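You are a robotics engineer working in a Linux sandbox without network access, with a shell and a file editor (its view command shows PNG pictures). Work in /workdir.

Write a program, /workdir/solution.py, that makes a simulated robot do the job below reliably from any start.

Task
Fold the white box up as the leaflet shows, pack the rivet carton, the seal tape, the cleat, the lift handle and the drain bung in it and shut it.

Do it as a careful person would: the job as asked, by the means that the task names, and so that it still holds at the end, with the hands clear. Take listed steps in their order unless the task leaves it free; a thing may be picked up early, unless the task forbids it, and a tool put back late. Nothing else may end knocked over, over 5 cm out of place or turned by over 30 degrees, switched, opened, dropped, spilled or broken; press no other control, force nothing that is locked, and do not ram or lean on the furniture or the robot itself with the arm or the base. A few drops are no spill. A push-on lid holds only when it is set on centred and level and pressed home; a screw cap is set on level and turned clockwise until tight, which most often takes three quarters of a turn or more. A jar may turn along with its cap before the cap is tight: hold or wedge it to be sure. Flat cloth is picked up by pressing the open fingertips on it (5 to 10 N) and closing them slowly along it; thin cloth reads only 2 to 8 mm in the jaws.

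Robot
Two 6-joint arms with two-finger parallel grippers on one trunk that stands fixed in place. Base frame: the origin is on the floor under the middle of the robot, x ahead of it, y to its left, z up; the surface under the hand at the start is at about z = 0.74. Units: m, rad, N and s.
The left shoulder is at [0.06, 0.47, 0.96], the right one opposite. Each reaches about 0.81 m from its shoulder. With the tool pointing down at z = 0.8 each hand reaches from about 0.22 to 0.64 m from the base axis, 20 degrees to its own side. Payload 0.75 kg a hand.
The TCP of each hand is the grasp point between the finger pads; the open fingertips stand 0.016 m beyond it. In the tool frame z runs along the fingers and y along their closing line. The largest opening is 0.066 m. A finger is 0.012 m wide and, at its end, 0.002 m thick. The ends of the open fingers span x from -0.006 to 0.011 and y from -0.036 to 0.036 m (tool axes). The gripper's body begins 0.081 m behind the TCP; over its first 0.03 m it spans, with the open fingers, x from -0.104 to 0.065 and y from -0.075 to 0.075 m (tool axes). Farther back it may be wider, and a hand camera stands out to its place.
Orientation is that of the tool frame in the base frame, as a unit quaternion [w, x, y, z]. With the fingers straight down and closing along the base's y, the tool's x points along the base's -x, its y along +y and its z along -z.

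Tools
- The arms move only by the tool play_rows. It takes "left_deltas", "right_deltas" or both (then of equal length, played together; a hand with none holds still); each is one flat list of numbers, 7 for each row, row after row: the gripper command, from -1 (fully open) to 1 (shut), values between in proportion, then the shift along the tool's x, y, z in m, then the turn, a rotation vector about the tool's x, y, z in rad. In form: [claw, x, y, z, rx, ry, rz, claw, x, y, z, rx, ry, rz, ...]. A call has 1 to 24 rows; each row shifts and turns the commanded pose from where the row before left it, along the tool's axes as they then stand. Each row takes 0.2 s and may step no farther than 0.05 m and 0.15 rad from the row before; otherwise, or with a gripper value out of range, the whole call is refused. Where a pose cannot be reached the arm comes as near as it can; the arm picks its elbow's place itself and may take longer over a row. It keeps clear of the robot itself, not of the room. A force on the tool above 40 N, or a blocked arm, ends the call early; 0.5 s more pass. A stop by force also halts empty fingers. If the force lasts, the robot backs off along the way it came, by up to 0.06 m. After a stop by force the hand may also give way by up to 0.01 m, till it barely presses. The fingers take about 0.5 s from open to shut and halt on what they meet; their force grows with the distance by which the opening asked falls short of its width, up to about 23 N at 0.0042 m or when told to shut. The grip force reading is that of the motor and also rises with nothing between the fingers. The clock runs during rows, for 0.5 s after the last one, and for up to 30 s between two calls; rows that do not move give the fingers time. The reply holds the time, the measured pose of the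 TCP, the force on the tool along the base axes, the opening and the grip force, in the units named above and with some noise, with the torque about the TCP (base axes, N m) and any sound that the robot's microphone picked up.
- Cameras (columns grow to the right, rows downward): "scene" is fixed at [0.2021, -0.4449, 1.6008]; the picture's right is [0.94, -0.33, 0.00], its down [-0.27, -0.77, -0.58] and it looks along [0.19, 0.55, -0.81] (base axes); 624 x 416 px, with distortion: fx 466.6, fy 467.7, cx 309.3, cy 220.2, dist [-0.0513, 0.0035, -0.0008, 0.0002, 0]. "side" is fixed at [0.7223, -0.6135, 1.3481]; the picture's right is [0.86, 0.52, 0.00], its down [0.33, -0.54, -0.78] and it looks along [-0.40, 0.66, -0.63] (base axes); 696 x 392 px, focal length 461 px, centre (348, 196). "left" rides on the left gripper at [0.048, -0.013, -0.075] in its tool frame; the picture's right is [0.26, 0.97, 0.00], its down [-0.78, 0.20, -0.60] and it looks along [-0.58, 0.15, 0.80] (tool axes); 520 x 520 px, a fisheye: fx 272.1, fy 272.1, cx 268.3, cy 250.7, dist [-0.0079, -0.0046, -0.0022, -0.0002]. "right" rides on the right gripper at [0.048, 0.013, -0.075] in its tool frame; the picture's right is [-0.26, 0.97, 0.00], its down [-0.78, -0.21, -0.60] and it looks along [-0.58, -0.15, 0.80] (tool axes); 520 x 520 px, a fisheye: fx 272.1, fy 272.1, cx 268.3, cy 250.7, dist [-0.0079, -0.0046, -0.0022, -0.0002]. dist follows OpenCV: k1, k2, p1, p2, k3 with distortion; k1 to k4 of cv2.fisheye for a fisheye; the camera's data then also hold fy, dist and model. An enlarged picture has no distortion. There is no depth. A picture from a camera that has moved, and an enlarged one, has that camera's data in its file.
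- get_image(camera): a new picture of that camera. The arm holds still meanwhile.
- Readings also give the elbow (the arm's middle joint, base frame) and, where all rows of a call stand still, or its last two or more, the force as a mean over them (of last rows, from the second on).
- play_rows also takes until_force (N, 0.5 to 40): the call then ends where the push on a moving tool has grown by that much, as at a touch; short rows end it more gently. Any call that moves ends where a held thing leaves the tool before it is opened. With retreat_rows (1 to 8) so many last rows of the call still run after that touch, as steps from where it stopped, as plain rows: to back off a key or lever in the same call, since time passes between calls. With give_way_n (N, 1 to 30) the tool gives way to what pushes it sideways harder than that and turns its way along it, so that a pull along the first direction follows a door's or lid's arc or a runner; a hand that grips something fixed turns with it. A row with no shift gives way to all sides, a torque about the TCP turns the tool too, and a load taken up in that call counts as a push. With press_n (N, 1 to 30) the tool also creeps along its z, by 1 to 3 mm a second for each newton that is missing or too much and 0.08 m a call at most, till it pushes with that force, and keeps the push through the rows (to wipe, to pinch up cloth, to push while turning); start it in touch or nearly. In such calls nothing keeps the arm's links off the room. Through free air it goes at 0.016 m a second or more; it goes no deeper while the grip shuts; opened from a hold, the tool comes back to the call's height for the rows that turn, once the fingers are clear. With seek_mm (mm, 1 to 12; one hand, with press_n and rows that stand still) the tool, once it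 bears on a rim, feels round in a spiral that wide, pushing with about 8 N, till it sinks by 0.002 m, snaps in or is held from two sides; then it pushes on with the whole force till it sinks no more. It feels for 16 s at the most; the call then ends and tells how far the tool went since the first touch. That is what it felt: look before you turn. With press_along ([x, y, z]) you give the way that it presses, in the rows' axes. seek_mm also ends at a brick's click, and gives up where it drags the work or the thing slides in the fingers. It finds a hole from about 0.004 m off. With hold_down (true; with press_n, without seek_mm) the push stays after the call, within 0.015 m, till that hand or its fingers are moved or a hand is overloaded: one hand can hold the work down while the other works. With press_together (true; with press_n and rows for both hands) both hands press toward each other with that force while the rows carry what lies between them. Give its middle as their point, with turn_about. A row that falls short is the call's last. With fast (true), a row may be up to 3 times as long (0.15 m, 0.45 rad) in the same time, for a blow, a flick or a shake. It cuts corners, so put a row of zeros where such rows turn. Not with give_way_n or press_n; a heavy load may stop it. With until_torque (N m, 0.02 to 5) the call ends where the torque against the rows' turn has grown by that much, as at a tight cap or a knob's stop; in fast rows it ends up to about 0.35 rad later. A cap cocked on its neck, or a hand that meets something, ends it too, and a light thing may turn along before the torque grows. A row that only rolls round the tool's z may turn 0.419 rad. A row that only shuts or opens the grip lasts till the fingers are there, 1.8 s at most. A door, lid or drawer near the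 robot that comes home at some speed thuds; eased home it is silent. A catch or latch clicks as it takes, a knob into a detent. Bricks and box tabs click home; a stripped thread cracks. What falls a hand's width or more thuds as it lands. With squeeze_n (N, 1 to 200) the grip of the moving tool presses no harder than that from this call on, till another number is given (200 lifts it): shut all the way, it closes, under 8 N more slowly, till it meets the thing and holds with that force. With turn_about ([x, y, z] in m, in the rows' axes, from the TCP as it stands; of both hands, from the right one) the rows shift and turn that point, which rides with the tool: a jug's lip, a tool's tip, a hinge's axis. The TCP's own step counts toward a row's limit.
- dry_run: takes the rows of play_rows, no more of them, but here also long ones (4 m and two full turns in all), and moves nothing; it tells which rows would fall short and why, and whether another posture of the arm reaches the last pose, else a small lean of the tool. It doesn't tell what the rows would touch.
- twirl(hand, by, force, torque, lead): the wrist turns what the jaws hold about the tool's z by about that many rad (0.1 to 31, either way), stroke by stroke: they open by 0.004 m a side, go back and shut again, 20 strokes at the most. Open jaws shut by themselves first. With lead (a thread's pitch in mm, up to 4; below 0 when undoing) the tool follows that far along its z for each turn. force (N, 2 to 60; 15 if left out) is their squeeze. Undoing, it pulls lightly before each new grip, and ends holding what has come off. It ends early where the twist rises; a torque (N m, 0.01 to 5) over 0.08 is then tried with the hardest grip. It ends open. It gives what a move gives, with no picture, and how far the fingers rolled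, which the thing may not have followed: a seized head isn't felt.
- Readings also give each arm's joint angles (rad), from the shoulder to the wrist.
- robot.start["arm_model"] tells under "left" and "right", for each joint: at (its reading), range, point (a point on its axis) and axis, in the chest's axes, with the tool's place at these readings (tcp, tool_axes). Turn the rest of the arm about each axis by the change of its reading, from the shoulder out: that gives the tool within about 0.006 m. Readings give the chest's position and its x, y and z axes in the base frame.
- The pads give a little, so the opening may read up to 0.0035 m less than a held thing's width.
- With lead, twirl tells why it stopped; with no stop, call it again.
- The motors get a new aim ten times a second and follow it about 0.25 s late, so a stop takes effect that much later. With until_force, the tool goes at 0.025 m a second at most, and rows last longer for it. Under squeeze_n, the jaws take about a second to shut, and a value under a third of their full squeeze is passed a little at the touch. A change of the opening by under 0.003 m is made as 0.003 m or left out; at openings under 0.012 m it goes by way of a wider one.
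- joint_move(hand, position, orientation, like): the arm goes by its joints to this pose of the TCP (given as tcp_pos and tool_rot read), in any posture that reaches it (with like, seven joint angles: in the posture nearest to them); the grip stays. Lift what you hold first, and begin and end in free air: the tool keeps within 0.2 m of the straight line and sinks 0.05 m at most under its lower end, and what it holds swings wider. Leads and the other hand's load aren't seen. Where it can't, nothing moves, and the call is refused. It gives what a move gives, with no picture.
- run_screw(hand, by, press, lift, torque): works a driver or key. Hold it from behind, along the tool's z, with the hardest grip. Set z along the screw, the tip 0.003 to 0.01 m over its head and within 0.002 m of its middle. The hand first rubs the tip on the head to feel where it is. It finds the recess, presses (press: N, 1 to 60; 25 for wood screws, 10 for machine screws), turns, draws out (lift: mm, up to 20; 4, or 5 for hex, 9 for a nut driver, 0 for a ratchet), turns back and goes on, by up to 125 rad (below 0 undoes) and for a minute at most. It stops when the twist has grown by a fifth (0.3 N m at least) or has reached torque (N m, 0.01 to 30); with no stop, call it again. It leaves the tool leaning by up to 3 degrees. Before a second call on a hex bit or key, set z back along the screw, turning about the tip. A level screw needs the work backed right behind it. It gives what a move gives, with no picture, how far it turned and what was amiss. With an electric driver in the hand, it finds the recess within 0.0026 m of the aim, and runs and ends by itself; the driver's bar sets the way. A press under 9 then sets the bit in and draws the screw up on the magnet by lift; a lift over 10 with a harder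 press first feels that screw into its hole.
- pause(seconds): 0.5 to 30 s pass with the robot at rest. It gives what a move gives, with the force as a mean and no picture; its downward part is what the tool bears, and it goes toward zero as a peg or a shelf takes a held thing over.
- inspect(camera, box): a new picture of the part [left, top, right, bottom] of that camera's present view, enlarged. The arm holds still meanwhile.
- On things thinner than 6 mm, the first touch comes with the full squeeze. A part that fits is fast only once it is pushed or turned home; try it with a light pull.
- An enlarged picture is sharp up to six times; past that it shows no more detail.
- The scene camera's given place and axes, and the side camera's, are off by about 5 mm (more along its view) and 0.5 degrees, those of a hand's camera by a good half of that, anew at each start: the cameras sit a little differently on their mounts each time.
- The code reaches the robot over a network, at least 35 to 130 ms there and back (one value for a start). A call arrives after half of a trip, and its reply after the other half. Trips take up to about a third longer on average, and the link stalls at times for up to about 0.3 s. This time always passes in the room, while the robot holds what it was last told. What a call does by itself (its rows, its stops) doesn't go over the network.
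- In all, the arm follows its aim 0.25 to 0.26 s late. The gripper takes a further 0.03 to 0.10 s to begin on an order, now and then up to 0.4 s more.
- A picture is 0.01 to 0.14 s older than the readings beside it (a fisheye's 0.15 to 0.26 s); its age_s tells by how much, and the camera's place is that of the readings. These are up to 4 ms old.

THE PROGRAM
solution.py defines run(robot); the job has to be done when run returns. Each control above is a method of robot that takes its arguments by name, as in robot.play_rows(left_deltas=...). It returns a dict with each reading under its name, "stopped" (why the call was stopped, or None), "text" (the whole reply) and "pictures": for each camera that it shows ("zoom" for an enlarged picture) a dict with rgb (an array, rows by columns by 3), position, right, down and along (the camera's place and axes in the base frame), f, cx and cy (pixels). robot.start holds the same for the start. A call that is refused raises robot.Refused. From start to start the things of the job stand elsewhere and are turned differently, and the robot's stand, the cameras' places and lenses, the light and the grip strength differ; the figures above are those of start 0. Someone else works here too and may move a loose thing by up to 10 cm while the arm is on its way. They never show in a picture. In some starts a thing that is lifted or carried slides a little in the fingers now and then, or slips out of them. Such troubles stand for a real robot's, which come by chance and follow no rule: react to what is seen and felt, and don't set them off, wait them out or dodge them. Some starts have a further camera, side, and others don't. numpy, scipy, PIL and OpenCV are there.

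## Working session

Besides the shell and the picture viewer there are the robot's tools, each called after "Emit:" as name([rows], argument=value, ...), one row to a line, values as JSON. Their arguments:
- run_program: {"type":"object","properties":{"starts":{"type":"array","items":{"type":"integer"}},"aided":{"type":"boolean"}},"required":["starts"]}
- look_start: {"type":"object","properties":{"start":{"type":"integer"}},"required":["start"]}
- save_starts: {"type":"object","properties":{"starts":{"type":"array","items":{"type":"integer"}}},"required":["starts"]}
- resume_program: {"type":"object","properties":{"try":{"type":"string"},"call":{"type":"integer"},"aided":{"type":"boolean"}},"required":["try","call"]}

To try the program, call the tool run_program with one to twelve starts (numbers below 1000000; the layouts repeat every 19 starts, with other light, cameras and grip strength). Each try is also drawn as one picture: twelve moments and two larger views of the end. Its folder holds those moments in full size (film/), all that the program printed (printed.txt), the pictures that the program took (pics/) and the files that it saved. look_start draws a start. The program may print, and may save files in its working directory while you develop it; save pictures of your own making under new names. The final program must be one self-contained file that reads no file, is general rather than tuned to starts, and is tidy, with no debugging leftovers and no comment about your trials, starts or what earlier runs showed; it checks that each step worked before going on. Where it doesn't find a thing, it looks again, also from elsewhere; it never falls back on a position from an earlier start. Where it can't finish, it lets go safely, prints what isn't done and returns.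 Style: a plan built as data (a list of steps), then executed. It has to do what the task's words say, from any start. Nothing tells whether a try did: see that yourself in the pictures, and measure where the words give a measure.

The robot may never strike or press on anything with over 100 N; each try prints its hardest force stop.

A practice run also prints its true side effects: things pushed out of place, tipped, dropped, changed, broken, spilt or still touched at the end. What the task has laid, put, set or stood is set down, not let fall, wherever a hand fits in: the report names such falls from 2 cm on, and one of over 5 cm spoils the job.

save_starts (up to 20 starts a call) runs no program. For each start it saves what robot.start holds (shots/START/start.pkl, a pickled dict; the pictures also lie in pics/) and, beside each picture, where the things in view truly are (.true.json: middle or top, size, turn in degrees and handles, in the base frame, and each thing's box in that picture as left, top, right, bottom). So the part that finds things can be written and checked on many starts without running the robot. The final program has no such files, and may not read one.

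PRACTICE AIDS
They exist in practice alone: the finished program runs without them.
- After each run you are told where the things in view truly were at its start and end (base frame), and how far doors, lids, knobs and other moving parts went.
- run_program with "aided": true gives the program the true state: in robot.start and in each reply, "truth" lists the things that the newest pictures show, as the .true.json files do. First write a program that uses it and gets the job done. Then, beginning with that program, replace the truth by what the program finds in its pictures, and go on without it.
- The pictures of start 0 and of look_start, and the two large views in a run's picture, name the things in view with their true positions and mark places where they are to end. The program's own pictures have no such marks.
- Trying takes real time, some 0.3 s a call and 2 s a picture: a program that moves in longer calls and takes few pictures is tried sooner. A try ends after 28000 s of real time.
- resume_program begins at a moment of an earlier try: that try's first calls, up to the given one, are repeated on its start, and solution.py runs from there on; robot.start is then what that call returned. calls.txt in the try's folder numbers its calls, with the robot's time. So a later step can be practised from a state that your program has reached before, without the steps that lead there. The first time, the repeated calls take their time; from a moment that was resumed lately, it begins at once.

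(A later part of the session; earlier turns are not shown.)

View /workdir/pics/a.png

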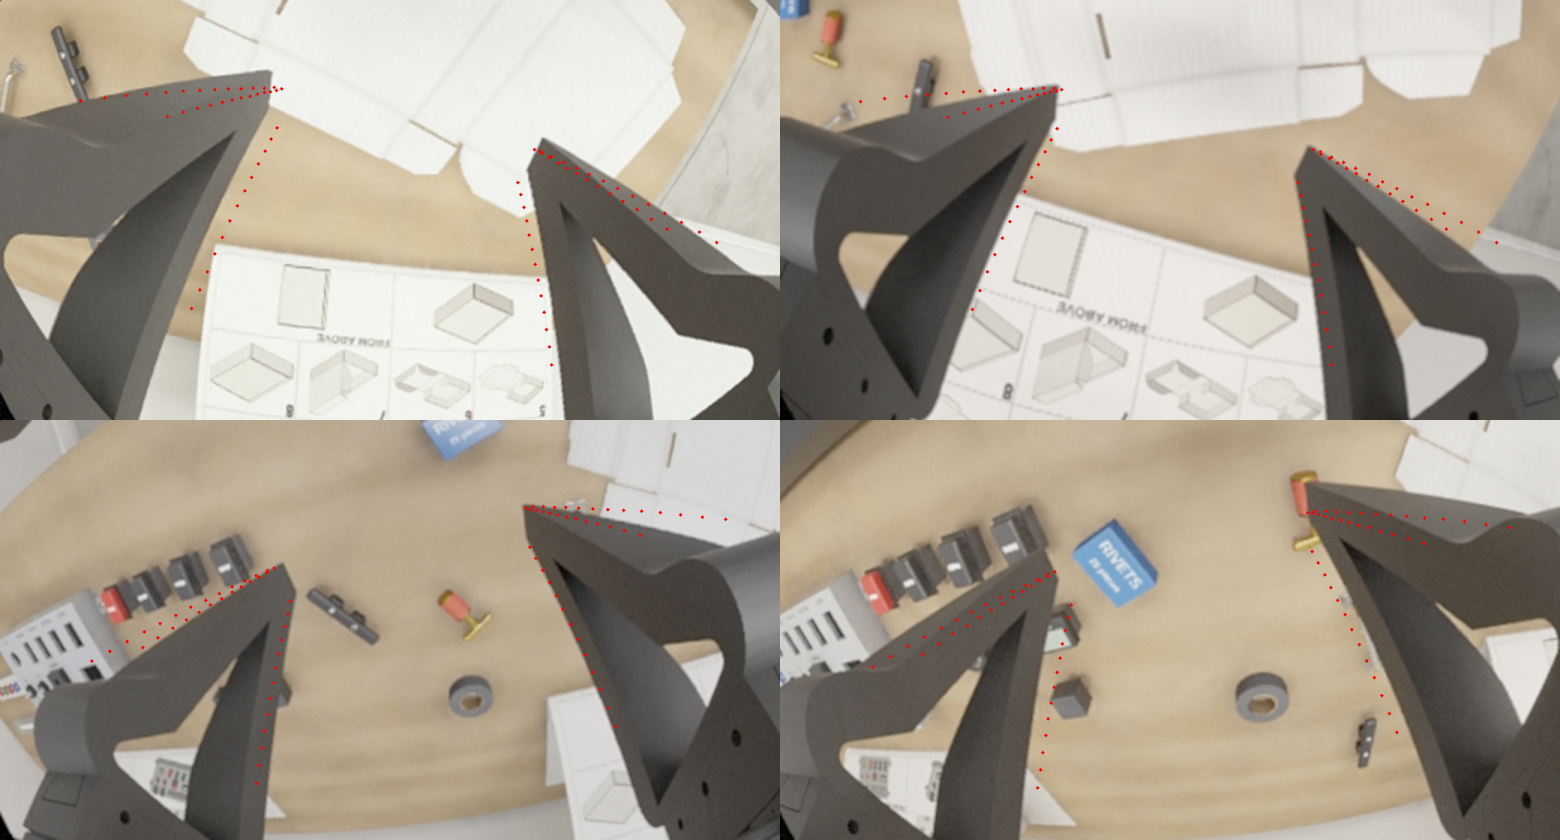

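Emit:
save_starts(starts=[19,20,21,22,23,24,25,26,27,28,29,30,31,32,33,34,35,36,37])

```text
shots/19: start.pkl, pics/000_scene.true.json, pics/000_right.true.json, pics/000_left.true.json, pics/000_side.true.json
shots/20: start.pkl, pics/000_scene.true.json, pics/000_right.true.json, pics/000_left.true.json, pics/000_side.true.json
shots/21: start.pkl, pics/000_scene.true.json, pics/000_right.true.json, pics/000_left.true.json, pics/000_side.true.json
shots/22: start.pkl, pics/000_scene.true.json, pics/000_right.true.json, pics/000_left.true.json, pics/000_side.true.json
shots/23: start.pkl, pics/000_scene.true.json, pics/000_right.true.json, pics/000_left.true.json, pics/000_side.true.json
shots/24: start.pkl, pics/000_scene.true.json, pics/000_right.true.json, pics/000_left.true.json, pics/000_side.true.json
shots/25: start.pkl, pics/000_scene.true.json, pics/000_right.true.json, pics/000_left.true.json, pics/000_side.true.json
shots/26: start.pkl, pics/000_scene.true.json, pics/000_right.true.json, pics/000_left.true.json, pics/000_side.true.json
shots/27: start.pkl, pics/000_scene.true.json, pics/000_right.true.json, pics/000_left.true.json, pics/000_side.true.json
shots/28: start.pkl, pics/000_scene.true.json, pics/000_right.true.json, pics/000_left.true.json, pics/000_side.true.json
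shots/29: start.pkl, pics/000_scene.true.json, pics/000_right.true.json, pics/000_left.true.json, pics/000_side.true.json
shots/30: start.pkl, pics/000_scene.true.json, pics/000_right.true.json, pics/000_left.true.json, pics/000_side.true.json
shots/31: start.pkl, pics/000_scene.true.json, pics/000_right.true.json, pics/000_left.true.json, pics/000_side.true.json
shots/32: start.pkl, pics/000_scene.true.json, pics/000_right.true.json, pics/000_left.true.json, pics/000_side.true.json
shots/33: start.pkl, pics/000_scene.true.json, pics/000_right.true.json, pics/000_left.true.json, pics/000_side.true.json
shots/34: start.pkl, pics/000_scene.true.json, pics/000_right.true.json, pics/000_left.true.json, pics/000_side.true.json
shots/35: start.pkl, pics/000_scene.true.json, pics/000_right.true.json, pics/000_left.true.json, pics/000_side.true.json
shots/36: start.pkl, pics/000_scene.true.json, pics/000_right.true.json, pics/000_left.true.json, pics/000_side.true.json
shots/37: start.pkl, pics/000_scene.true.json, pics/000_right.true.json, pics/000_left.true.json, pics/000_side.true.json
```

```bash
cd /workdir; cat >> dev/base.py <<'EOF'


def sample(img, px, border=0.0):
    px = np.clip(np.asarray(px, np.float32), -50, 5000)
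    flat = px.reshape(-1, px.shape[-2], 2)
    out = cv2.remap(img, flat[..., 0], flat[..., 1], cv2.INTER_LINEAR, borderValue=border)
    return out.reshape(px.shape[:-1] + img.shape[2:])


def find_steps(img, u, n, reach, hidden=None):
    """Where the picture darkens most along the normals n from the pixels u: offset and depth."""
    s = np.arange(-reach - 1.5, reach + 1.6, 0.5)
    px = u[:, None] + n[:, None] * s[None, :, None]
    profile = sample(img, px)
    fall = profile[:, :-4] - profile[:, 4:]
    if hidden is not None:
        fall = fall * (sample(hidden, px, 1.0)[:, 2:-2] < 0.01)
    s = s[2:-2]
    k = 1 + np.argmax((fall * (1 - 0.4 * (s / (reach + 1)) ** 2))[:, 1:-1], axis=1)
    i = np.arange(len(k))
    a, b, c = fall[i, k - 1], fall[i, k], fall[i, k + 1]
    depth = np.where((b >= a) & (b >= c), b, 0)
    return s[k] + 0.25 * np.clip((a - c) / np.minimum(a - 2 * b + c, -1e-6), -2, 2), depth
EOF
cat > dev/fing1.py <<'EOF'
exec(open('dev/base.py').read())
import pickle,sys
sys.path.insert(0,'dev')
from mont import mont
np.set_printoptions(precision=3,suppress=True,linewidth=200)
def pts(sh):
    A=np.array([sh[0],sh[1],sh[2]]);dA=np.array([sh[3],sh[4],-1]);B=np.array([sh[5],33,sh[6]]);dB=np.array([sh[7],sh[8],-1]);C=np.array([sh[0],33,sh[2]])
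    P=[];T=[]
    for sg in (-1,1):
        m=np.array([1,sg,1])
        for t in np.arange(2,30,2.): P.append((A+t*dA)*m);T.append(dA*m*sg)
        for t in np.arange(2,60,3.): P.append((B+t*dB)*m);T.append(-dB*m*sg)
        for t in np.linspace(.2,.8,6): P.append((B+t*(C-B))*m);T.append(unit(C-B)*m*sg)
    return np.array(P)/1000,np.array(T)
S=[pickle.load(open(f'shots/{i}/start.pkl','rb')) for i in range(38)]
nom={}
for h in HANDS:
    M=np.mean([inv(read_pose(s,h))@Camera(s['pictures'][h]).t for s in S],0); nom[h]=pose(M[:3,3],Rot.from_matrix(M[:3,:3]).as_matrix()); print(h,M[:3,3]*1000,rotv(M[:3,:3]).round(5).tolist())
L=[l for l in pickle.load(open('runs/005_start8/cal.pkl','rb'))]
for l in L[::9]: M=inv(l['T'])@l['cam0']; print(M[:3,3]*1000,rotv(M[:3,:3]))
C=[(h,Camera(s['pictures'][h])) for s in S for h in HANDS]
I=[cv2.GaussianBlur(np.log(c.rgb.mean(2).astype(np.float32)+20),(0,0),0.8) for h,c in C]
sh=np.array([7,34,16,.32,.38,-4,16,-.3,.1]); X=np.zeros((len(C),6))
def proj(k,x,P):
    h,c=C[k]; c.t=pose(nom[h][:3,3]+x[:3]/1000,rotm(np.radians(x[3:]))@nom[h][:3,:3]); return c.project(P)
def un(k,x,P,T):
    u=proj(k,x,P); t=proj(k,x,P+T*1e-4)-u; n=np.column_stack([-t[:,1],t[:,0]]); return u,n/np.linalg.norm(n,axis=1)[:,None]
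P,T=pts(sh)
for k in range(len(C)):
    g=[np.r_[nom[C[k][0]][:3,:2]@[a,b],0,0,0] for a in range(-8,9) for b in range(-8,9)]
    def sc(x):
        u,n=un(k,x,P,T); return (sample(I[k],u-3*n)-sample(I[k],u+3*n)).sum()
    X[k]=max(g,key=sc)
sig=np.array([2,2,2,.25,.25,.25])
for it,reach in enumerate((8,6,4,3,3,2,2)):
    P,T=pts(sh); Hs=np.zeros((9,9));gs=np.zeros(9); st=[];E=[]
    for k in range(len(C)):
        u,n=un(k,X[k],P,T); o,d=find_steps(I[k],u,n,reach); w=(d>0.1)/(1+(o/(reach/4))**2)/0.3**2
        Jx=np.array([((proj(k,X[k]+e*.01,P)-u)*n).sum(1)/.01 for e in np.eye(6)]).T
        Js=np.array([((proj(k,X[k],pts(sh+e*.001)[0])-u)*n).sum(1)/.001 for e in np.eye(9)]).T
        A=np.linalg.inv(Jx.T*w@Jx+np.diag(sig**-2.)); B=Jx.T*w@Js; g=Jx.T*w@o-X[k]/sig**2
        Hs+=Js.T*w@Js-B.T@A@B; gs+=Js.T*w@o-B.T@A@g; st.append((A,B,g)); E.append(np.median(abs(o[d>.1])))
    ds=np.linalg.solve(Hs,gs); sh=sh+ds
    for k,(A,B,g) in enumerate(st): X[k]+=A@(g-B@ds)
    print(sh,np.mean(E),np.max(E))
print(np.sqrt(np.diag(np.linalg.inv(Hs))));print(X[::2].mean(0),X[1::2].mean(0),X.std(0),abs(X).max(0)); print(X[[16,17,12,13]])
EOF
python3 dev/fing1.py
```

```text
left [ 48.187 -13.684 -74.336] [-0.5438, -0.41878, 1.26416]
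right [ 48.19   12.972 -74.714] [-0.4484, -0.58242, 1.75983]
[ 48.232 -13.483 -74.289] [-0.545 -0.42   1.265]
[ 48.196 -13.736 -74.471] [-0.544 -0.418  1.266]
[ 48.243 -13.763 -74.524] [-0.544 -0.417  1.265]
[ 48.417  12.819 -74.655] [-0.45  -0.585  1.76 ]
[ 48.196  12.763 -74.759] [-0.45  -0.583  1.76 ]
[ 7.309 37.676 16.003  0.243  0.312 -2.087 15.367 -0.344  0.095] 1.6462798691092375 2.4997628692508442
[ 7.586 36.024 15.79   0.22   0.384 -1.857 15.915 -0.347  0.094] 0.33163299442170874 1.2891540676355362
[ 7.613 35.994 15.672  0.215  0.398 -1.811 15.751 -0.349  0.095] 0.1166031451797799 0.41261429339647293
[ 7.628 35.98  15.624  0.215  0.397 -1.797 15.708 -0.349  0.095] 0.10514090896437042 0.3754149414598942
[ 7.665 35.999 15.487  0.215  0.397 -1.754 15.575 -0.35   0.095] 0.09998657000496199 0.23740826547145844
[ 7.686 35.943 15.479  0.213  0.403 -1.754 15.551 -0.35   0.095] 0.09460844295589547 0.21689960360527039
[ 7.668 36.021 15.456  0.213  0.402 -1.752 15.558 -0.351  0.095] 0.09065867171279694 0.2230515480041504
[0.241 0.192 0.233 0.002 0.006 0.234 0.234 0.003 0.001]
[-0.127  1.279  0.12   0.011  0.002 -0.136] [ 0.127 -0.776 -0.12   0.004 -0.003 -0.045] [2.041 2.225 2.402 0.166 0.164 0.272] [5.417 5.647 5.903 0.482 0.322 1.185]
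[[-2.128  0.39  -1.727  0.077 -0.265 -0.123]
 [-2.763  0.358  2.641 -0.099  0.005 -0.127]
 [-0.689 -0.805  2.601 -0.145  0.171  0.154]
 [-2.303 -5.647  1.324 -0.287 -0.058 -0.26 ]]
```

```bash
cd /workdir
cat > dev/vision.py <<'EOF'


# ---------------------------------------------------------------- the box and how it is seen
TABLE, BOARD = 0.74, 0.003
UP = np.array([0.0, 0.0, 1.0])


def box_panels():
    """Each panel: parent, a point of its crease, the way out from it, outline (mm), cut edges."""
    def both(half):
        return half + [(-u, v) for u, v in half[::-1]]

    tabs = [(99.2, -132.5), (95.8, -179.7), (73.5, -179.7), (71.5, -182.7), (40.5, -182.7), (38.5, -179.7)]
    out = {
        "base": (None, (0, 0), (1, 0), both([(101.5, -76.5), (101.5, 76.5)]), []),
        "front": ("base", (0, -76.5), (0, -1), both([(103, -76.5), (103, -125.6)]), [0, 2]),
        "top": ("front", (0, -125.6), (0, -1), both([(99.2, -125.6), (99.2, -132.5)]), [0, 2]),
        "inner": ("top", (0, -132.5), (0, -1), both(tabs), range(11)),
        "back": ("base", (0, 76.5), (0, 1), both([(101.8, 76.5), (101.8, 125.6)]), [0, 2]),
        "lid": ("back", (0, 125.6), (0, 1), both([(96.5, 125.6), (96.5, 268.5)]), []),
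        "flap": ("lid", (0, 268.5), (0, 1), both([(92.7, 268.5), (81, 310)]), [0, 1, 2]),
    }
    for s, name in ((-1, "near"), (1, "far")):
        def at(points):
            return [(s * u, v) for u, v in points]
        out[name] = ("base", (s * 101.5, 0), (s, 0), at([(101.5, -74), (151, -74), (151, 74), (101.5, 74)]), [1])
        out[name + " front ear"] = (name, (s * 127, -73), (0, -1), at(
            [(105.2, -73), (105.2, -133.5), (139, -133.5), (149.2, -113.5), (149.2, -73)]), range(4))
        out[name + " back ear"] = (name, (s * 127, 73), (0, 1), at(
            [(105, 73), (105, 129.6), (139, 129.6), (149.2, 109.6), (149.2, 73)]), range(4))
        out[name + " wing"] = ("lid", (s * 96.5, 197), (s, 0), at(
            [(96.5, 132), (104.5, 133.5), (113.5, 138.5), (122, 148.5), (130, 160), (138.5, 177), (138.5, 246.5),
             (96.5, 263)]), range(7))
    return out


PANELS = box_panels()
NAMES = list(PANELS)
INDEX = {name: k for k, name in enumerate(NAMES)}
OUTLINES = [np.array(PANELS[name][3], float) / 1000 for name in NAMES]


def cut_edges(step=0.004):
    """Points along the cut edges of the flat blank: panel, place, outward normal."""
    rows = []
    slots = [np.array([(37.7, -72.7), (37.7, -68), (74.5, -68), (74.5, -72.7)]) * [s, 1] / 1000 for s in (-1, 1)]
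    shapes = [(k, OUTLINES[k], PANELS[name][4], 1) for k, name in enumerate(NAMES)]
    for k, poly, cuts, out in shapes + [(0, slot, [1, 3], -1) for slot in slots]:
        nxt = np.roll(poly, -1, 0)
        turn = out * np.sign(np.sum(poly[:, 0] * nxt[:, 1] - poly[:, 1] * nxt[:, 0]))
        for e in cuts:
            d = nxt[e] - poly[e]
            count = int(np.linalg.norm(d) / step)
            rows += [[k, *(poly[e] + d * (j + 0.5) / count), 0, *(turn * unit([d[1], -d[0]])), 0] for j in range(count)]
    rows = np.array(rows)
    return rows[:, 0].astype(int), rows[:, 1:4], rows[:, 4:7]


def carried_by():
    """[i, k] tells whether the crease of panel k moves panel i."""
    m = np.eye(len(NAMES), dtype=bool)
    for k, name in enumerate(NAMES[1:], 1):
        m[k] |= m[INDEX[PANELS[name][0]]]
    return m


EDGE_PANEL, EDGE_AT, EDGE_OUT = cut_edges()
CARRIED = carried_by()


def in_polygon(p, poly):
    a, b = poly[None], np.roll(poly, -1, 0)[None]
    x, y = p[:, :1], p[:, 1:2]
    span = b[..., 1] - a[..., 1]
    cross = a[..., 0] + (y - a[..., 1]) * (b[..., 0] - a[..., 0]) / np.where(span == 0, 1e-12, span)
    return (((a[..., 1] > y) != (b[..., 1] > y)) & (x < cross)).sum(1) % 2 == 1


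class Box:
    """The place of the box's floor (under its middle) and the angle of every crease."""

    def __init__(self, x, y, yaw):
        self.t = pose([x, y, TABLE], rz(yaw))
        self.angles = np.zeros(len(NAMES))

    def copy(self):
        other = Box(0, 0, 0)
        other.t, other.angles = self.t.copy(), self.angles.copy()
        return other

    @property
    def yaw(self):
        return np.arctan2(self.t[1, 0], self.t[0, 0])

    def __getitem__(self, name):
        return np.degrees(self.angles[INDEX[name]])

    def __setitem__(self, name, degrees):
        self.angles[INDEX[name]] = np.radians(degrees)

    def frames(self):
        """For each panel: its transform from the flat blank, a point of its crease, the crease's axis."""
        ts, points, axes = [self.t @ pose(UP * BOARD / 2, np.eye(3))], [self.t[:3, 3]], [UP]
        for k, name in enumerate(NAMES[1:], 1):
            parent, at, out = PANELS[name][:3]
            p, a, t = np.array([*at, 0]) / 1000, np.array([out[1], -out[0], 0.0]), ts[INDEX[parent]]
            r = rotm(a * self.angles[k])
            ts.append(t @ pose(p - r @ p, r))
            points.append(t[:3, :3] @ p + t[:3, 3])
            axes.append(t[:3, :3] @ a)
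        return np.array(ts), np.array(points), np.array(axes)

    def seen_edges(self, eye, pick=slice(None)):
        """The rims of the faces turned to the eye: points, outward normals, tangents, whether in sight."""
        ts = self.frames()[0]
        panel = EDGE_PANEL[pick]
        r, o = ts[panel, :3, :3], ts[panel, :3, 3]
        p = np.einsum("nij,nj->ni", r, EDGE_AT[pick]) + o
        out, face = np.einsum("nij,nj->ni", r, EDGE_OUT[pick]), r[:, :, 2]
        slant = ((eye - p) * face).sum(1) / np.linalg.norm(eye - p, axis=1)
        p = p + face * (np.sign(slant) * BOARD / 2)[:, None]
        free = np.abs(slant) > 0.1
        for k, t in enumerate(ts):
            a, e = (p - t[:3, 3]) @ t[:3, :3], (eye - t[:3, 3]) @ t[:3, :3]
            i = np.flatnonzero((a[:, 2] * e[2] < 0) & (panel != k) & free)
            if len(i):
                hit = a[i] + (e - a[i]) * (a[i, 2] / (a[i, 2] - e[2]))[:, None]
                free[i[in_polygon(hit, OUTLINES[k])]] = False
        return p, out, np.cross(face, out), free


class View(Camera):
    """A picture made ready for finding the rims of white board."""

    def __init__(self, pic, name, q=None):
        super().__init__(pic)
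        self.name, self.q, self.given = name, q, self.t.copy()
        rgb = cv2.GaussianBlur(self.rgb.astype(np.float32), (0, 0), 0.8)
        self.white = np.percentile(rgb[..., 0], 95)
        self.blue = rgb[..., 2] / self.white
        smooth = cv2.GaussianBlur(rgb, (0, 0), 1.2)
        self.pale = (smooth[..., 2] + 1) / (smooth[..., 0] + 1)
        self.dark = smooth[..., 0] < 0.45 * self.white
        bulk = cv2.morphologyEx((self.dark & (self.pale > 0.7)).astype(np.uint8), cv2.MORPH_OPEN, np.ones((7, 7)))
        self.hidden = cv2.dilate(bulk, np.ones((9, 9))).astype(np.float32)

    def rims(self, box, pick=slice(None)):
        """The box's rims in the picture: points, pixels, outward pixel normals, whether in sight."""
        p, out, along, free = box.seen_edges(self.t[:3, 3], pick)
        u = self.project(p)
        t = self.project(p + 1e-4 * along) - u
        n = np.column_stack([t[:, 1], -t[:, 0]]) / np.maximum(np.linalg.norm(t, axis=1), 1e-9)[:, None]
        n *= np.sign(((self.project(p + 1e-4 * out) - u) * n).sum(1))[:, None]
        free &= ((p - self.t[:3, 3]) @ self.t[:3, 2] > 0.02) & (sample(self.hidden, u, 1.0) < 0.01)
        return p, u, n, free


def nudged(t, x):
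    return pose(t[:3, 3] + x[:3], rotm(x[3:]) @ t[:3, :3])


def difference(a, b):
    return np.r_[a[:3, 3] - b[:3, 3], rotv(a[:3, :3] @ b[:3, :3].T)]


def refine(box, views, reaches, place, creases, slack):
    """Fit the box's place, its creases and the cameras to the rims seen; the last three are how far each may be off."""
    n = 6 + len(NAMES)
    sigma = np.maximum(np.r_[place, creases, np.tile(slack, len(views))], 1e-7)
    x, first, cams = np.zeros(len(sigma)), box.copy(), [v.t.copy() for v in views]
    for reach in reaches:
        _, points, axes = box.frames()
        found = []
        for j, v in enumerate(views):
            p, u, nrm, free = v.rims(box)
            v.sought, v.matched = free, np.zeros(len(p), bool)
            if not free.any():
                continue
            i = np.flatnonzero(free)
            off, depth = find_steps(v.blue, u[i], nrm[i], reach, v.hidden)
            i, off = i[depth > 0.06], off[depth > 0.06]
            v.matched[i] = np.abs(off) < 1.3
            p, u, nrm = p[i], u[i], nrm[i]
            g = np.column_stack([((v.project(p + 1e-5 * e) - u) * nrm).sum(1) / 1e-5 for e in np.eye(3)])
            jac = np.zeros((len(i), len(x)))
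            jac[:, :3], jac[:, 3:6] = g, np.cross(p - box.t[:3, 3], g)
            jac[:, 6:n] = (np.cross(axes[None], p[:, None] - points[None]) * g[:, None]).sum(2) * CARRIED[EDGE_PANEL[i]]
            jac[:, n + 6 * j:n + 6 * j + 6] = -np.hstack([g, np.cross(p - v.t[:3, 3], g)])
            found.append((jac * sigma, off, np.hypot(0.7, 0.0007 * np.linalg.norm(g, axis=1))))
        if not found:
            return np.zeros((len(x), len(x)))
        jac, off, noise = (np.concatenate(a) for a in zip(*found))
        dx = np.zeros(len(x))
        for scale in (0.7, 0.4, 0.25, 0.25):
            w = noise ** -2.0 / (1 + ((off - jac @ dx) / (scale * reach + 0.3)) ** 2) ** 2
            info = jac.T * w @ jac
            dx = np.linalg.solve(info + np.eye(len(x)), jac.T * w @ off - x / sigma)
        x += dx * sigma
        box.t, box.angles = nudged(first.t, x[:6]), first.angles + x[6:n]
        for j, v in enumerate(views):
            v.t = nudged(cams[j], x[n + 6 * j:n + 6 * j + 6])
    return info / np.outer(sigma, sigma)


def table_grid(centre, half, cell, z):
    s = np.arange(-half, half + cell / 2, cell)
    x, y = np.meshgrid(centre[0] + s, centre[1] + s)
    return np.stack([x, y, np.full_like(x, z)], -1)


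def find_blank(views, centre, half, yaws, cell=0.005):
    """The place at which the flat blank best explains the pale patch on the table, and how well."""
    grid = table_grid(centre, half + 0.35, cell, TABLE + BOARD)
    votes = 0
    for v in views:
        px = v.project(grid)
        ahead = (grid - v.t[:3, 3]) @ v.t[:3, 2] > 0.03
        lit = (sample((~v.dark).astype(np.float32), px) > 0.99) & ahead
        if lit.sum() > 200:
            pale = sample(v.pale, px)
            wood, board = np.percentile(pale[lit], [8, 92])
            votes = votes + lit * np.clip((pale - (wood + board) / 2) / 0.06, -1, 1)
    votes = np.clip(votes + np.zeros(grid.shape[:2]), -1, 1).astype(np.float32)
    k, best = int(round(0.35 / cell)), (-1, None)
    for yaw in yaws:
        mask = np.zeros((2 * k + 1, 2 * k + 1), np.uint8)
        for poly in OUTLINES:
            cv2.fillPoly(mask, [np.round((poly @ rz(yaw)[:2, :2].T / cell + k) * 16).astype(np.int32)], 1, shift=4)
        disc = cv2.getStructuringElement(cv2.MORPH_ELLIPSE, (9, 9))
        wide, core = cv2.dilate(mask, disc).astype(np.float32), cv2.erode(mask, disc).astype(np.float32)
        shape = 2 * mask - wide - 0.8 * core
        _, score, _, (i, j) = cv2.minMaxLoc(cv2.matchTemplate(votes, shape / np.abs(shape).sum(), cv2.TM_CCORR))
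        if score > best[0]:
            best = score, Box(*grid[j + k, i + k, :2], yaw)
    return best


def sight_blank(view, box):
    """Where a camera stands relative to the flat blank, and how sharply that is known; None if it is not seen well."""
    _, rough = find_blank([view], box.t[:2, 3], 0.05, box.yaw + np.radians(np.arange(-8, 9, 2)))
    still = np.zeros(len(NAMES))
    info = refine(rough, [view], (14, 10, 8, 6, 4, 3, 2, 2), np.zeros(6), still, [0.02] * 3 + [0.06] * 3)[-6:, -6:]
    if view.matched.sum() < 130 or view.matched.sum() < 0.6 * view.sought.sum():
        return None
    cov = np.linalg.inv(info + np.eye(6)) + np.diag([0.0003] * 3 + [0.0012] * 3) ** 2
    return inv(rough.t) @ view.t, np.linalg.cholesky(np.linalg.inv(cov)).T


def finger_outline():
    """Points and tangents along the outline of the open fingers as the hand's camera sees them (tool frame)."""
    a, da = np.array([7.67, 36.0, 15.46]), np.array([0.213, 0.402, -1])
    b, db = np.array([-1.75, 33.0, 15.56]), np.array([-0.351, 0.095, -1])
    end = np.array([9.42, 0, -0.1])
    rows = [(a + t * da, da) for t in range(2, 30, 2)] + [(b + t * db, -db) for t in range(2, 60, 3)]
    rows = np.array(rows + [(b + t * end, unit(end)) for t in np.linspace(0.2, 0.8, 6)])
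    return np.vstack([rows[:, 0], rows[:, 0] * [1, -1, 1]]) / 1000, np.vstack([rows[:, 1], rows[:, 1] * [-1, 1, -1]])


def find_mount(views, nominal):
    """The camera's place on the hand, from the outline of the open fingers in its pictures."""
    cam, (p, along) = views[0], finger_outline()
    img = cv2.GaussianBlur(np.log(np.mean([v.rgb.mean(2) for v in views], 0).astype(np.float32) + 20), (0, 0), 0.8)

    def pixels(x, points):
        t = nudged(nominal, x)
        return cam.lens((points - t[:3, 3]) @ t[:3, :3])

    def outline(x):
        u = pixels(x, p)
        t = pixels(x, p + 1e-4 * along) - u
        return u, np.column_stack([-t[:, 1], t[:, 0]]) / np.linalg.norm(t, axis=1)[:, None]

    def contrast(x):
        u, n = outline(x)
        return (sample(img, u - 3 * n) - sample(img, u + 3 * n)).sum()

    steps = np.arange(-0.009, 0.0091, 0.001)
    x = max((np.r_[nominal[:3, :3] @ [a, b, c], 0, 0, 0] for a in steps for b in steps for c in (-0.003, 0, 0.003)),
            key=contrast)
    sigma = np.array([0.0025] * 3 + [0.0045] * 3)
    for reach in (6, 4, 3, 2, 2):
        u, n = outline(x)
        off, depth = find_steps(img, u, n, reach)
        w = (depth > 0.1) / (1 + (4 * off / reach) ** 2) / 0.3 ** 2
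        jac = np.column_stack([((pixels(x + 1e-5 * e, p) - u) * n).sum(1) / 1e-5 for e in np.eye(6)])
        x = x + np.linalg.solve(jac.T * w @ jac + np.diag(sigma ** -2), jac.T * w @ off - x / sigma ** 2)
    return nudged(nominal, x)


class Calibration:
    """How the arms and the cameras truly stand, from sightings of the flat blank."""
    ARM = np.array([0.006] * 3 + [0.04] * 3 + [0.005] * 3 + [0.006] * 3 + [0.0004] * 3 + [0.003] * 3)
    FIXED = np.array([0.006] * 3 + [0.008] * 3)

    def __init__(self, start):
        self.mount = {h: inv(read_pose(start, h)) @ Camera(start["pictures"][h]).t for h in HANDS}
        self.x = {name: np.zeros(18 if name in HANDS else 6) for name in start["pictures"]}
        self.sightings, self.places = [], []

    def footing(self, hand):
        x, pivot = self.x[hand], np.array([0.3, 0.15 * SIDE[hand], 0.85])
        r = rotm(x[9:12])
        return pose(x[6:9] + pivot - r @ pivot, r)

    def tool(self, hand, q):
        return self.footing(hand) @ fk(hand, q + self.x[hand][:6])

    def joints(self, hand, tool):
        return ik(hand, inv(self.footing(hand)) @ tool) - self.x[hand][:6]

    def camera(self, name, q, given):
        if name in HANDS:
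            return self.tool(name, q) @ pose(self.x[name][12:15], rotm(self.x[name][15:])) @ self.mount[name]
        return nudged(given, self.x[name])

    def add(self, views, box):
        """Take in pictures of the flat blank lying near box; returns its place and the cameras that saw it."""
        used = []
        for v in views:
            v.t = self.camera(v.name, v.q, v.given)
            seen = sight_blank(v, box)
            if seen:
                self.sightings.append((v.name, v.q, v.given, len(self.places), *seen))
                used.append(v.name)
        if not used:
            return box, used
        self.places.append([*box.t[:2, 3], box.yaw])
        sigma = np.concatenate([self.ARM if name in HANDS else self.FIXED for name in self.x])
        cuts = np.cumsum([len(x) for x in self.x.values()])

        def misfit(y):
            *parts, places = np.split(y, cuts)
            self.x, self.places = dict(zip(self.x, parts)), places.reshape(-1, 3).tolist()
            boxes = [Box(*p).t for p in self.places]
            return np.concatenate([root @ difference(boxes[k] @ rel, self.camera(name, q, given))
                                   for name, q, given, k, rel, root in self.sightings] + [y[:len(sigma)] / sigma])

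        y = np.concatenate(list(self.x.values()) + self.places)
        misfit(least_squares(misfit, y, loss="soft_l1", f_scale=2, x_scale=0.01, max_nfev=25, ftol=1e-4).x)
        return Box(*self.places[-1]), used
EOF
cat > dev/t_vis.py <<'EOF'
exec(open('dev/base.py').read()+open('dev/vision.py').read())
import pickle,json,time,sys
np.set_printoptions(precision=2,suppress=True,linewidth=200)
t0=time.time(); E=[]
for i in range(38):
    s=pickle.load(open(f'shots/{i}/start.pkl','rb')); b=json.load(open(f'shots/{i}/pics/000_scene.true.json'))['things'][0]
    sc,box=find_blank([View(s['pictures'][n],n) for n in ('scene','left')],[0.4,0.1],0.3,np.radians(np.arange(-180,180,5)))
    E.append([sc,*(box.t[:2,3]-b['centre'][:2])*1000,np.degrees(box.yaw)-b['yaw']])
print(np.min(E,0),np.max(E,0),time.time()-t0)
for d in ('runs/005_start8','runs/005_start6'):
    L=pickle.load(open(d+'/log.pkl','rb')); s=pickle.load(open(f'shots/{d[-1]}/start.pkl','rb')); cal=Calibration(s); V=[]
    sc,box=find_blank([View(s['pictures'][n],n) for n in ('scene','left')],[0.4,0.1],0.3,np.radians(np.arange(-180,180,5)))
    for l in L:
        if l['kind']=='move': m=l['r']
        else: V.append(View(l['p'],l['cam'],ik(l['cam'],read_pose(m,l['cam'])) if l['cam'] in HANDS else None))
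    for h in HANDS: cal.mount[h]=find_mount([v for v in V if v.name==h][:7],cal.mount[h])
    t0=time.time(); box,used=cal.add(V[:2]+V[2::3],box); print(len(used),box.t[:2,3]*1000,np.degrees(box.yaw),time.time()-t0)
    for n,x in cal.x.items(): print(n,x*1000)
    e=[]
    for v in V[2:]:
        c=cal.camera(v.name,v.q,v.given); v.t=c.copy(); r=sight_blank(v,box)
        if r: M=inv(cal.mount[v.name]); e.append(difference(box.t@r[0]@M,c@M)*1000)
    print(len(e),np.sqrt(np.mean(np.square(e),0)),np.abs(e).max(0))
EOF
python3 dev/t_vis.py
```

```text
[  0.55 -13.   -31.    -4.  ] [ 0.9 21.  14.   2. ] 8.863309383392334
17 [409.38  67.36] -6.955049152460484 3.1993017196655273
scene [ 0.65 -4.92 -2.49  5.13  1.62 -1.65]
right [ -4.06   1.56   3.69  14.03  37.25 -30.08   3.9    1.27   1.15  -0.19  -3.3   -2.67   0.24   0.28  -0.13   0.65   1.08  -0.16]
left [  -9.3     0.71    2.01   54.37   12.71 -100.41    0.06    5.13    0.35    0.45   -5.45    6.52    0.39    0.07    0.16    1.88    1.55    6.92]
side [-6.89 -4.04  1.65 -2.71 -3.91 -0.96]
43 [0.33 0.37 0.29 1.3  1.78 1.09] [0.74 1.1  0.74 4.14 4.39 2.39]
16 [398.71 100.61] 7.499892098158114 2.490377187728882
scene [0. 0. 0. 0. 0. 0.]
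right [ -0.67   2.53   3.12   3.62  30.85 -31.85   4.22   1.78   0.09  -3.41  -8.62   0.52   0.25   0.35  -0.04  -0.11   2.71  -0.17]
left [  4.74  -0.76  -0.83 -25.17  11.8    8.01  -1.98  -0.65  -1.11   3.31  -1.48  -3.42   0.39   0.35   0.11   2.24   0.58  -0.05]
side [-2.88 -1.6  -0.01  2.09  2.24 -3.48]
43 [0.42 0.44 0.25 2.38 1.99 1.13] [ 1.26  1.47  0.6  10.52  4.77  3.13]
```

```bash
cd /workdir; cat > dev/rig.py <<'EOF'


# ---------------------------------------------------------------- moving the soft arms
TIP = pose([0.003, 0.0, 0.0155], np.eye(3))
FRICTION = np.array([0.005, 0.0125, 0.007, 0.0015, 0.001, 0.0045])
COMPLIANCE = 1 / np.array([250.0, 265.0, 227.0, 40.0, 40.0, 20.0])
OPEN = 0.066


def sag(hand, q):
    """How far the arm's own weight pulls each joint from its aim."""
    t, p, a = chain(hand, q)
    upper, fore, along, across = (np.cross(v, -UP) @ a.T for v in (p[2] - p[1], p[3] - p[2], t[:3, 2], t[:3, 0]))
    outer = fore + 0.06 * along
    return np.array([0, 42.6 * upper[1] + 38.1 * outer[1], 26.6 * outer[2], 11.6 * along[3] - 2.1 * across[3],
                     8.8 * along[4] - 0.9 * across[4], 0]) / 1000


def aim(z, y=None, x=None):
    """Tool axes with the fingers along z and the closing line (or the camera's side) towards y (or x)."""
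    z = unit(z)
    x = unit(np.cross(y, z)) if x is None else unit(x - z * (z @ x))
    return np.column_stack([x, np.cross(z, x), z])


class Goal:
    """Where the fingertips are to be, how far open, and with what force they push on the work."""

    def __init__(self, p, r, gap=None, push=(0, 0, 0)):
        self.p, self.r, self.gap, self.push = np.array(p, float), np.array(r), gap, np.array(push, float)

    def but(self, by=(0, 0, 0), **new):
        return Goal(**{"p": self.p + by, "r": self.r, "gap": self.gap, "push": self.push, **new})

    def towards(self, other, s):
        return Goal(self.p + s * (other.p - self.p), self.r @ rotm(s * rotv(self.r.T @ other.r)),
                    self.gap + s * (other.gap - self.gap), self.push + s * (other.push - self.push))


class Rig:
    """The robot with its calibration: takes true fingertip goals, gives true poses and pictures."""

    def __init__(self, robot):
        self.robot, self.reply = robot, robot.start
        self.cal = Calibration(robot.start)
        self.lenses = {name: Camera(pic) for name, pic in robot.start["pictures"].items()}
        self.aims, self.goal, self.slide, self.trim = {}, {}, {}, {}
        for h in HANDS:
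            self.resync(h)
            if np.linalg.norm(rotv(DOWN @ self.aims[h][:3, :3])) < 0.03:
                self.aims[h][:3, :3] = DOWN

    def joints(self, hand):
        return ik(hand, read_pose(self.reply, hand))

    def tip(self, hand):
        return self.cal.tool(hand, self.joints(hand)) @ TIP

    def gap(self, hand):
        return self.reply[hand + "_grip_width"]

    def here(self, hand):
        t = self.tip(hand)
        return Goal(t[:3, 3], t[:3, :3], self.goal[hand].gap if hand in self.goal else self.gap(hand))

    def resync(self, hand):
        q = self.joints(hand)
        self.aims[hand], self.goal[hand] = fk(hand, q - sag(hand, q)), self.here(hand)
        self.slide[hand], self.trim[hand] = np.zeros(6), np.zeros(3)

    def joints_for(self, hand, goal):
        return self.cal.joints(hand, pose(goal.p + self.trim[hand], goal.r) @ inv(TIP))

    def row(self, hand, goal, last_q):
        q = self.joints_for(hand, goal)
        self.slide[hand] = np.clip(self.slide[hand] + (q - last_q) / 0.003, -1, 1)
        load = COMPLIANCE * (goal.push @ jacobian(hand, q)[:3])
        new = fk(hand, q - sag(hand, q) + FRICTION * self.slide[hand] + load)
        step = inv(self.aims[hand]) @ new
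        shift, turn = step[:3, 3], rotv(step[:3, :3])
        shift, turn = shift / max(1, np.linalg.norm(shift) / 0.049), turn / max(1, np.linalg.norm(turn) / 0.149)
        self.aims[hand] = self.aims[hand] @ pose(shift, rotm(turn))
        return [float(np.clip(1 - 2 * goal.gap / OPEN, -1, 1)), *shift.tolist(), *turn.tolist()], q

    def move(self, speed=0.12, rest=0, trims=None, **paths):
        """Lead the hands through their goals together; a hand whose list is shorter waits at its last."""
        paths = {h: list(p) if isinstance(p, list) else [p] for h, p in paths.items()}
        rows, q = {h: [] for h in paths}, {h: self.joints_for(h, self.goal[h]) for h in paths}
        self.trim.update(trims or {})
        for k in range(max(map(len, paths.values()))):
            legs = {}
            for h, path in paths.items():
                g = path[min(k, len(path) - 1)]
                legs[h] = self.goal[h], g.but(gap=self.goal[h].gap if g.gap is None else g.gap)
            n = int(np.ceil(max(max(np.linalg.norm(b.p - a.p) / (0.2 * speed), np.linalg.norm(b.push - a.push) / 5,
                                    np.linalg.norm(rotv(a.r.T @ b.r)) / 0.13, 1) for a, b in legs.values())))
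            for h, (a, b) in legs.items():
                for j in range(1, n + 1):
                    row, q[h] = self.row(h, a.towards(b, j / n), q[h])
                    rows[h].append(row)
                self.goal[h] = b
        for h in rows:
            rows[h] += [rows[h][-1][:1] + [0.0] * 6] * rest
        for k in range(0, len(rows[h]), 24):
            self.reply = self.robot.play_rows(**{h + "_deltas": sum(rows[h][k:k + 24], []) for h in rows})
            if self.reply["stopped"]:
                for h in rows:
                    self.resync(h)
                return False
        return True

    def settle(self, *hands, within=0.0012, axes=(1, 1, 1), tries=4):
        """Trim the aim till the free fingertips are at their goal."""
        for _ in range(tries):
            miss = {h: (self.goal[h].p - self.tip(h)[:3, 3]) * axes for h in hands}
            miss = {h: m for h, m in miss.items() if np.linalg.norm(m) > within}
            if not miss:
                return
            trims = {h: np.clip(self.trim[h] + 0.8 * m, -0.015, 0.015) for h, m in miss.items()}
            self.move(trims=trims, **{h: self.goal[h] for h in miss})

    def look(self, name, at=None, radius=None):
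        """A calibrated picture, enlarged to a ball round a point if one is given."""
        q, lens = self.joints(name) if name in HANDS else None, self.lenses[name]
        t = self.cal.camera(name, q, lens.t)
        if at is None:
            pic = self.robot.get_image(camera=name)["pictures"][name]
        else:
            size = np.array(lens.rgb.shape[1::-1])
            u = np.clip(lens.lens((at - t[:3, 3]) @ t[:3, :3]), 10, size - 10)
            k = lens.f[0] * radius / np.linalg.norm(at - t[:3, 3])
            part = np.r_[np.maximum(u - k, 0), np.minimum(u + k, size)]
            pic = self.robot.inspect(camera=name, box=[int(v) for v in part])["pictures"]["zoom"]
        view = View(pic, name, q)
        view.t = t
        return view
EOF
cat > dev/devtools.py <<'EOF'


# ==== development harness (not part of the final program)
import pickle, base64, zlib, time, traceback
np.set_printoptions(precision=1, suppress=True, linewidth=200)
class Spy:
    def __init__(s, robot): s._r, s.start, s.Refused, s.n, s.log, s.rig = robot, robot.start, robot.Refused, 0, [], None
    def __getattr__(s, name):
        def call(**kw):
            r = getattr(s._r, name)(**kw); s.n += 1
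            if name == 'play_rows':
                g = s.rig
                s.log.append(dict(kind='move', n=s.n, hands=[h for h in HANDS if h + '_deltas' in kw], r={k: v for k, v in r.items() if k not in ('pictures', 'truth')},
                    aims={h: g.aims[h].copy() for h in HANDS}, slide=dict(g.slide), trim=dict(g.trim), goal={h: dict(vars(g.goal[h])) for h in HANDS}))
                odd = [l for l in r['text'].split('\n') if not l.startswith(('time', 'left_', 'right_', 'chest', 'left joints', 'right joints'))]
                if odd or r['stopped']: print('  !! call', s.n, odd, r['stopped'])
            s.truth = r.get('truth')
            return r
        return call
_look = Rig.look
def look_logged(self, name, at=None, radius=None):
    v = _look(self, name, at, radius)
    v.n = self.robot.n
    self.robot.log.append(dict(kind='pic', n=self.robot.n, name=name, q=v.q, t=v.t.copy(), given=v.given, f=v.f, c=v.c, model=v.model, dist=v.dist, truth=self.robot.truth,
        tips={h: self.tip(h) for h in HANDS}, gaps={h: self.gap(h) for h in HANDS}, box=(JOB.box.t.copy(), JOB.box.angles.copy()) if getattr(JOB, 'box', None) else None))
    return v
Rig.look = look_logged
JOB = None
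def truth_line():
    T = JOB.rig.robot.truth or []
    return ' '.join(f"{t['name'][10:]}={t['now']:.0f}" if 'now' in t else f"box={t['centre']},{t['yaw']},{t['tilt']}" for t in T if 'now' in t or t['name'] == 'white box')
def snap(tag):
    spy = JOB.rig.robot; JOB.rig.robot = None
    for l in JOB.rig.lenses.values(): l.rgb = np.zeros_like(l.rgb)
    def plain(o):
        if isinstance(o, dict): return {k: plain(v) for k, v in o.items()}
        if isinstance(o, (list, tuple)): return type(o)(plain(v) for v in o)
        if isinstance(o, View): return None
        if type(o).__name__ in globals() and hasattr(o, '__dict__'): return {'__cls': type(o).__name__, **plain(vars(o))}
        return o
    open(f'snap_{spy.n}.pkl', 'wb').write(zlib.compress(pickle.dumps((spy.n, plain(JOB))))); JOB.rig.robot = spy
    print(f'== snap {spy.n} {tag} t={JOB.rig.reply["time"]}')
def unplain(o):
    if isinstance(o, dict):
        d = {k: unplain(v) for k, v in o.items()}
        if '__cls' in d:
            x = object.__new__(globals()[d.pop('__cls')]); x.__dict__.update(d); return x
        return d
    if isinstance(o, (list, tuple)): return type(o)(unplain(v) for v in o)
    return o
def run(robot):
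    global JOB
    spy = Spy(robot)
    if STATE:
        spy.n, d = pickle.loads(zlib.decompress(base64.b64decode(STATE))); JOB = unplain(d); JOB.rig.robot = spy
    else: JOB = Job(spy)
    spy.rig = JOB.rig
    try: experiment(JOB)
    except Exception: print(traceback.format_exc())
    pickle.dump(spy.log, open('log.pkl', 'wb')); snap('end'); print(' ' * 1600 + '.')
EOF
cat > dev/mk.py <<'EOF'
import sys,base64,glob
exp=sys.argv[1]; st=''
if len(sys.argv)>2: st=base64.b64encode(open(glob.glob(f'runs/{sys.argv[2]}*/snap_{sys.argv[3]}.pkl')[0],'rb').read()).decode()
parts=open('dev/parts.txt').read().split()
src=''.join(open(f'dev/{n}.py').read() for n in parts+['devtools',exp])+f'\nSTATE = "{st}"\n'
compile(src,'s','exec'); open('solution.py','w').write(src)
EOF
echo "base vision rig job" > dev/parts.txt
cat > dev/job.py <<'EOF'


# ---------------------------------------------------------------- the job
def lean(degrees, heading):
    """The fingers' direction: down, and leaning so far towards that heading (degrees)."""
    a, b = np.radians([degrees, heading])
    return np.array([np.sin(a) * np.cos(b), np.sin(a) * np.sin(b), -np.cos(a)])


def level(heading):
    return lean(90, heading)


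PARK = {"left": Goal([0.26, 0.42, 1.05], DOWN, OPEN), "right": Goal([0.30, -0.28, 1.0], DOWN, OPEN)}


class Job:
    def __init__(self, robot):
        self.rig, self.box = Rig(robot), None

    def survey(self):
        rig = self.rig
        first = [View(rig.robot.start["pictures"]["left"], "left")]
        rig.move(speed=0.2, **PARK)
        views = [rig.look(name) for name in rig.lenses if name not in HANDS]
        score, self.box = find_blank(first + views, [0.4, 0.1], 0.3, np.radians(np.arange(-180, 180, 5)))
        c = self.box.t[:3, 3]
        stations = {
            "left": [((0, 0.10, 0.20), 0, 0, 180), ((0, 0.12, 0.15), 30, -60, 110), ((0.04, 0.04, 0.14), 30, 20, 120),
                     ((0, 0.0, 0.14), 10, -45, 60), ((-0.05, 0.04, 0.14), 30, -140, 100), ((0, -0.02, 0.18), 10, 120, 220)],
            "right": [((0, -0.24, 0.20), 5, 90, 230), ((0, -0.16, 0.14), 35, 70, 270), ((0.05, -0.20, 0.13), 35, 10, 240),
                      ((0, -0.12, 0.13), 50, 70, 150), ((-0.05, -0.18, 0.13), 35, 140, 300), ((0, -0.24, 0.12), 10, 60, 280)]}
        for h in HANDS:
            own = []
            for offset, tilt, heading, side in stations[h]:
                p = np.array([np.clip(c[0], 0.34, 0.40), min(c[1], 0.25 if h == "left" else 0.16), TABLE]) + offset
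                rig.move(speed=0.2, rest=2, **{h: Goal(p, aim(lean(tilt, heading), x=level(side)))})
                own.append(rig.look(h))
            rig.cal.mount[h] = find_mount(own, rig.cal.mount[h])
            views += own
            rig.move(speed=0.2, **{h: PARK[h]})
        self.box, used = rig.cal.add(views, self.box)
        print(score, used, self.box.t[:2, 3] * 1000, np.degrees(self.box.yaw))

    def at(self, u, v, w, z=None, y=None, x=None, gap=None, push=(0, 0, 0)):
        """A goal given in the box's axes (mm)."""
        r = rz(self.box.yaw)
        p = np.array([*self.box.t[:2, 3], TABLE]) + r @ [u, v, w] / 1000
        return Goal(p, r @ aim(z, y, x), gap, r @ push)

    def local(self, hand):
        """The fingertips in the box's axes (mm)."""
        return (self.rig.tip(hand)[:3, 3] - [*self.box.t[:2, 3], TABLE]) @ rz(self.box.yaw) * 1000
EOF
cat > dev/e3.py <<'EOF'
def experiment(j):
    rig=j.rig
    j.survey(); snap('surveyed')
    def show(h,tag): print(tag,h,j.local(h),'err',(rig.tip(h)[:3,3]-rig.goal[h].p)*1000,np.degrees(rotv(rig.tip(h)[:3,:3]@rig.goal[h].r.T)),'trim',rig.trim[h]*1000,rig.reply.get(h+'_mean force',rig.reply[h+'_ft_force']))
    for h,g in (('left',j.at(0,20,20,lean(0,0),x=level(135),gap=0)),('left',j.at(0,20,20,lean(40,-60),x=level(120),gap=0)),('right',j.at(0,-140,20,lean(15,60),x=level(230),gap=0))):
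        rig.move(**{h:[g.but([0,0,.05]),g]}); show(h,'arrive'); rig.settle(h); show(h,'settled')
        for w in (10,6,3):
            rig.move(speed=0.02,**{h:g.but([0,0,(w-20)/1000])}); show(h,w)
        g=rig.goal[h]
        for F in ((0,0,-3),(0,0,-6),(0,0,-12),(0,0,-18),(6,0,-18),(-6,0,-18),(0,6,-18),(0,-6,-18),(0,0,-18),(0,0,-6),(0,0,0)):
            rig.move(rest=3,**{h:g.but(push=F)}); show(h,F)
        rig.move(**{h:g.but([0,0,0.05])}); show(h,'up')
        rig.move(speed=.2,**{h:PARK[h]})
EOF
python3 dev/mk.py e3
```

```text
(no output)
```

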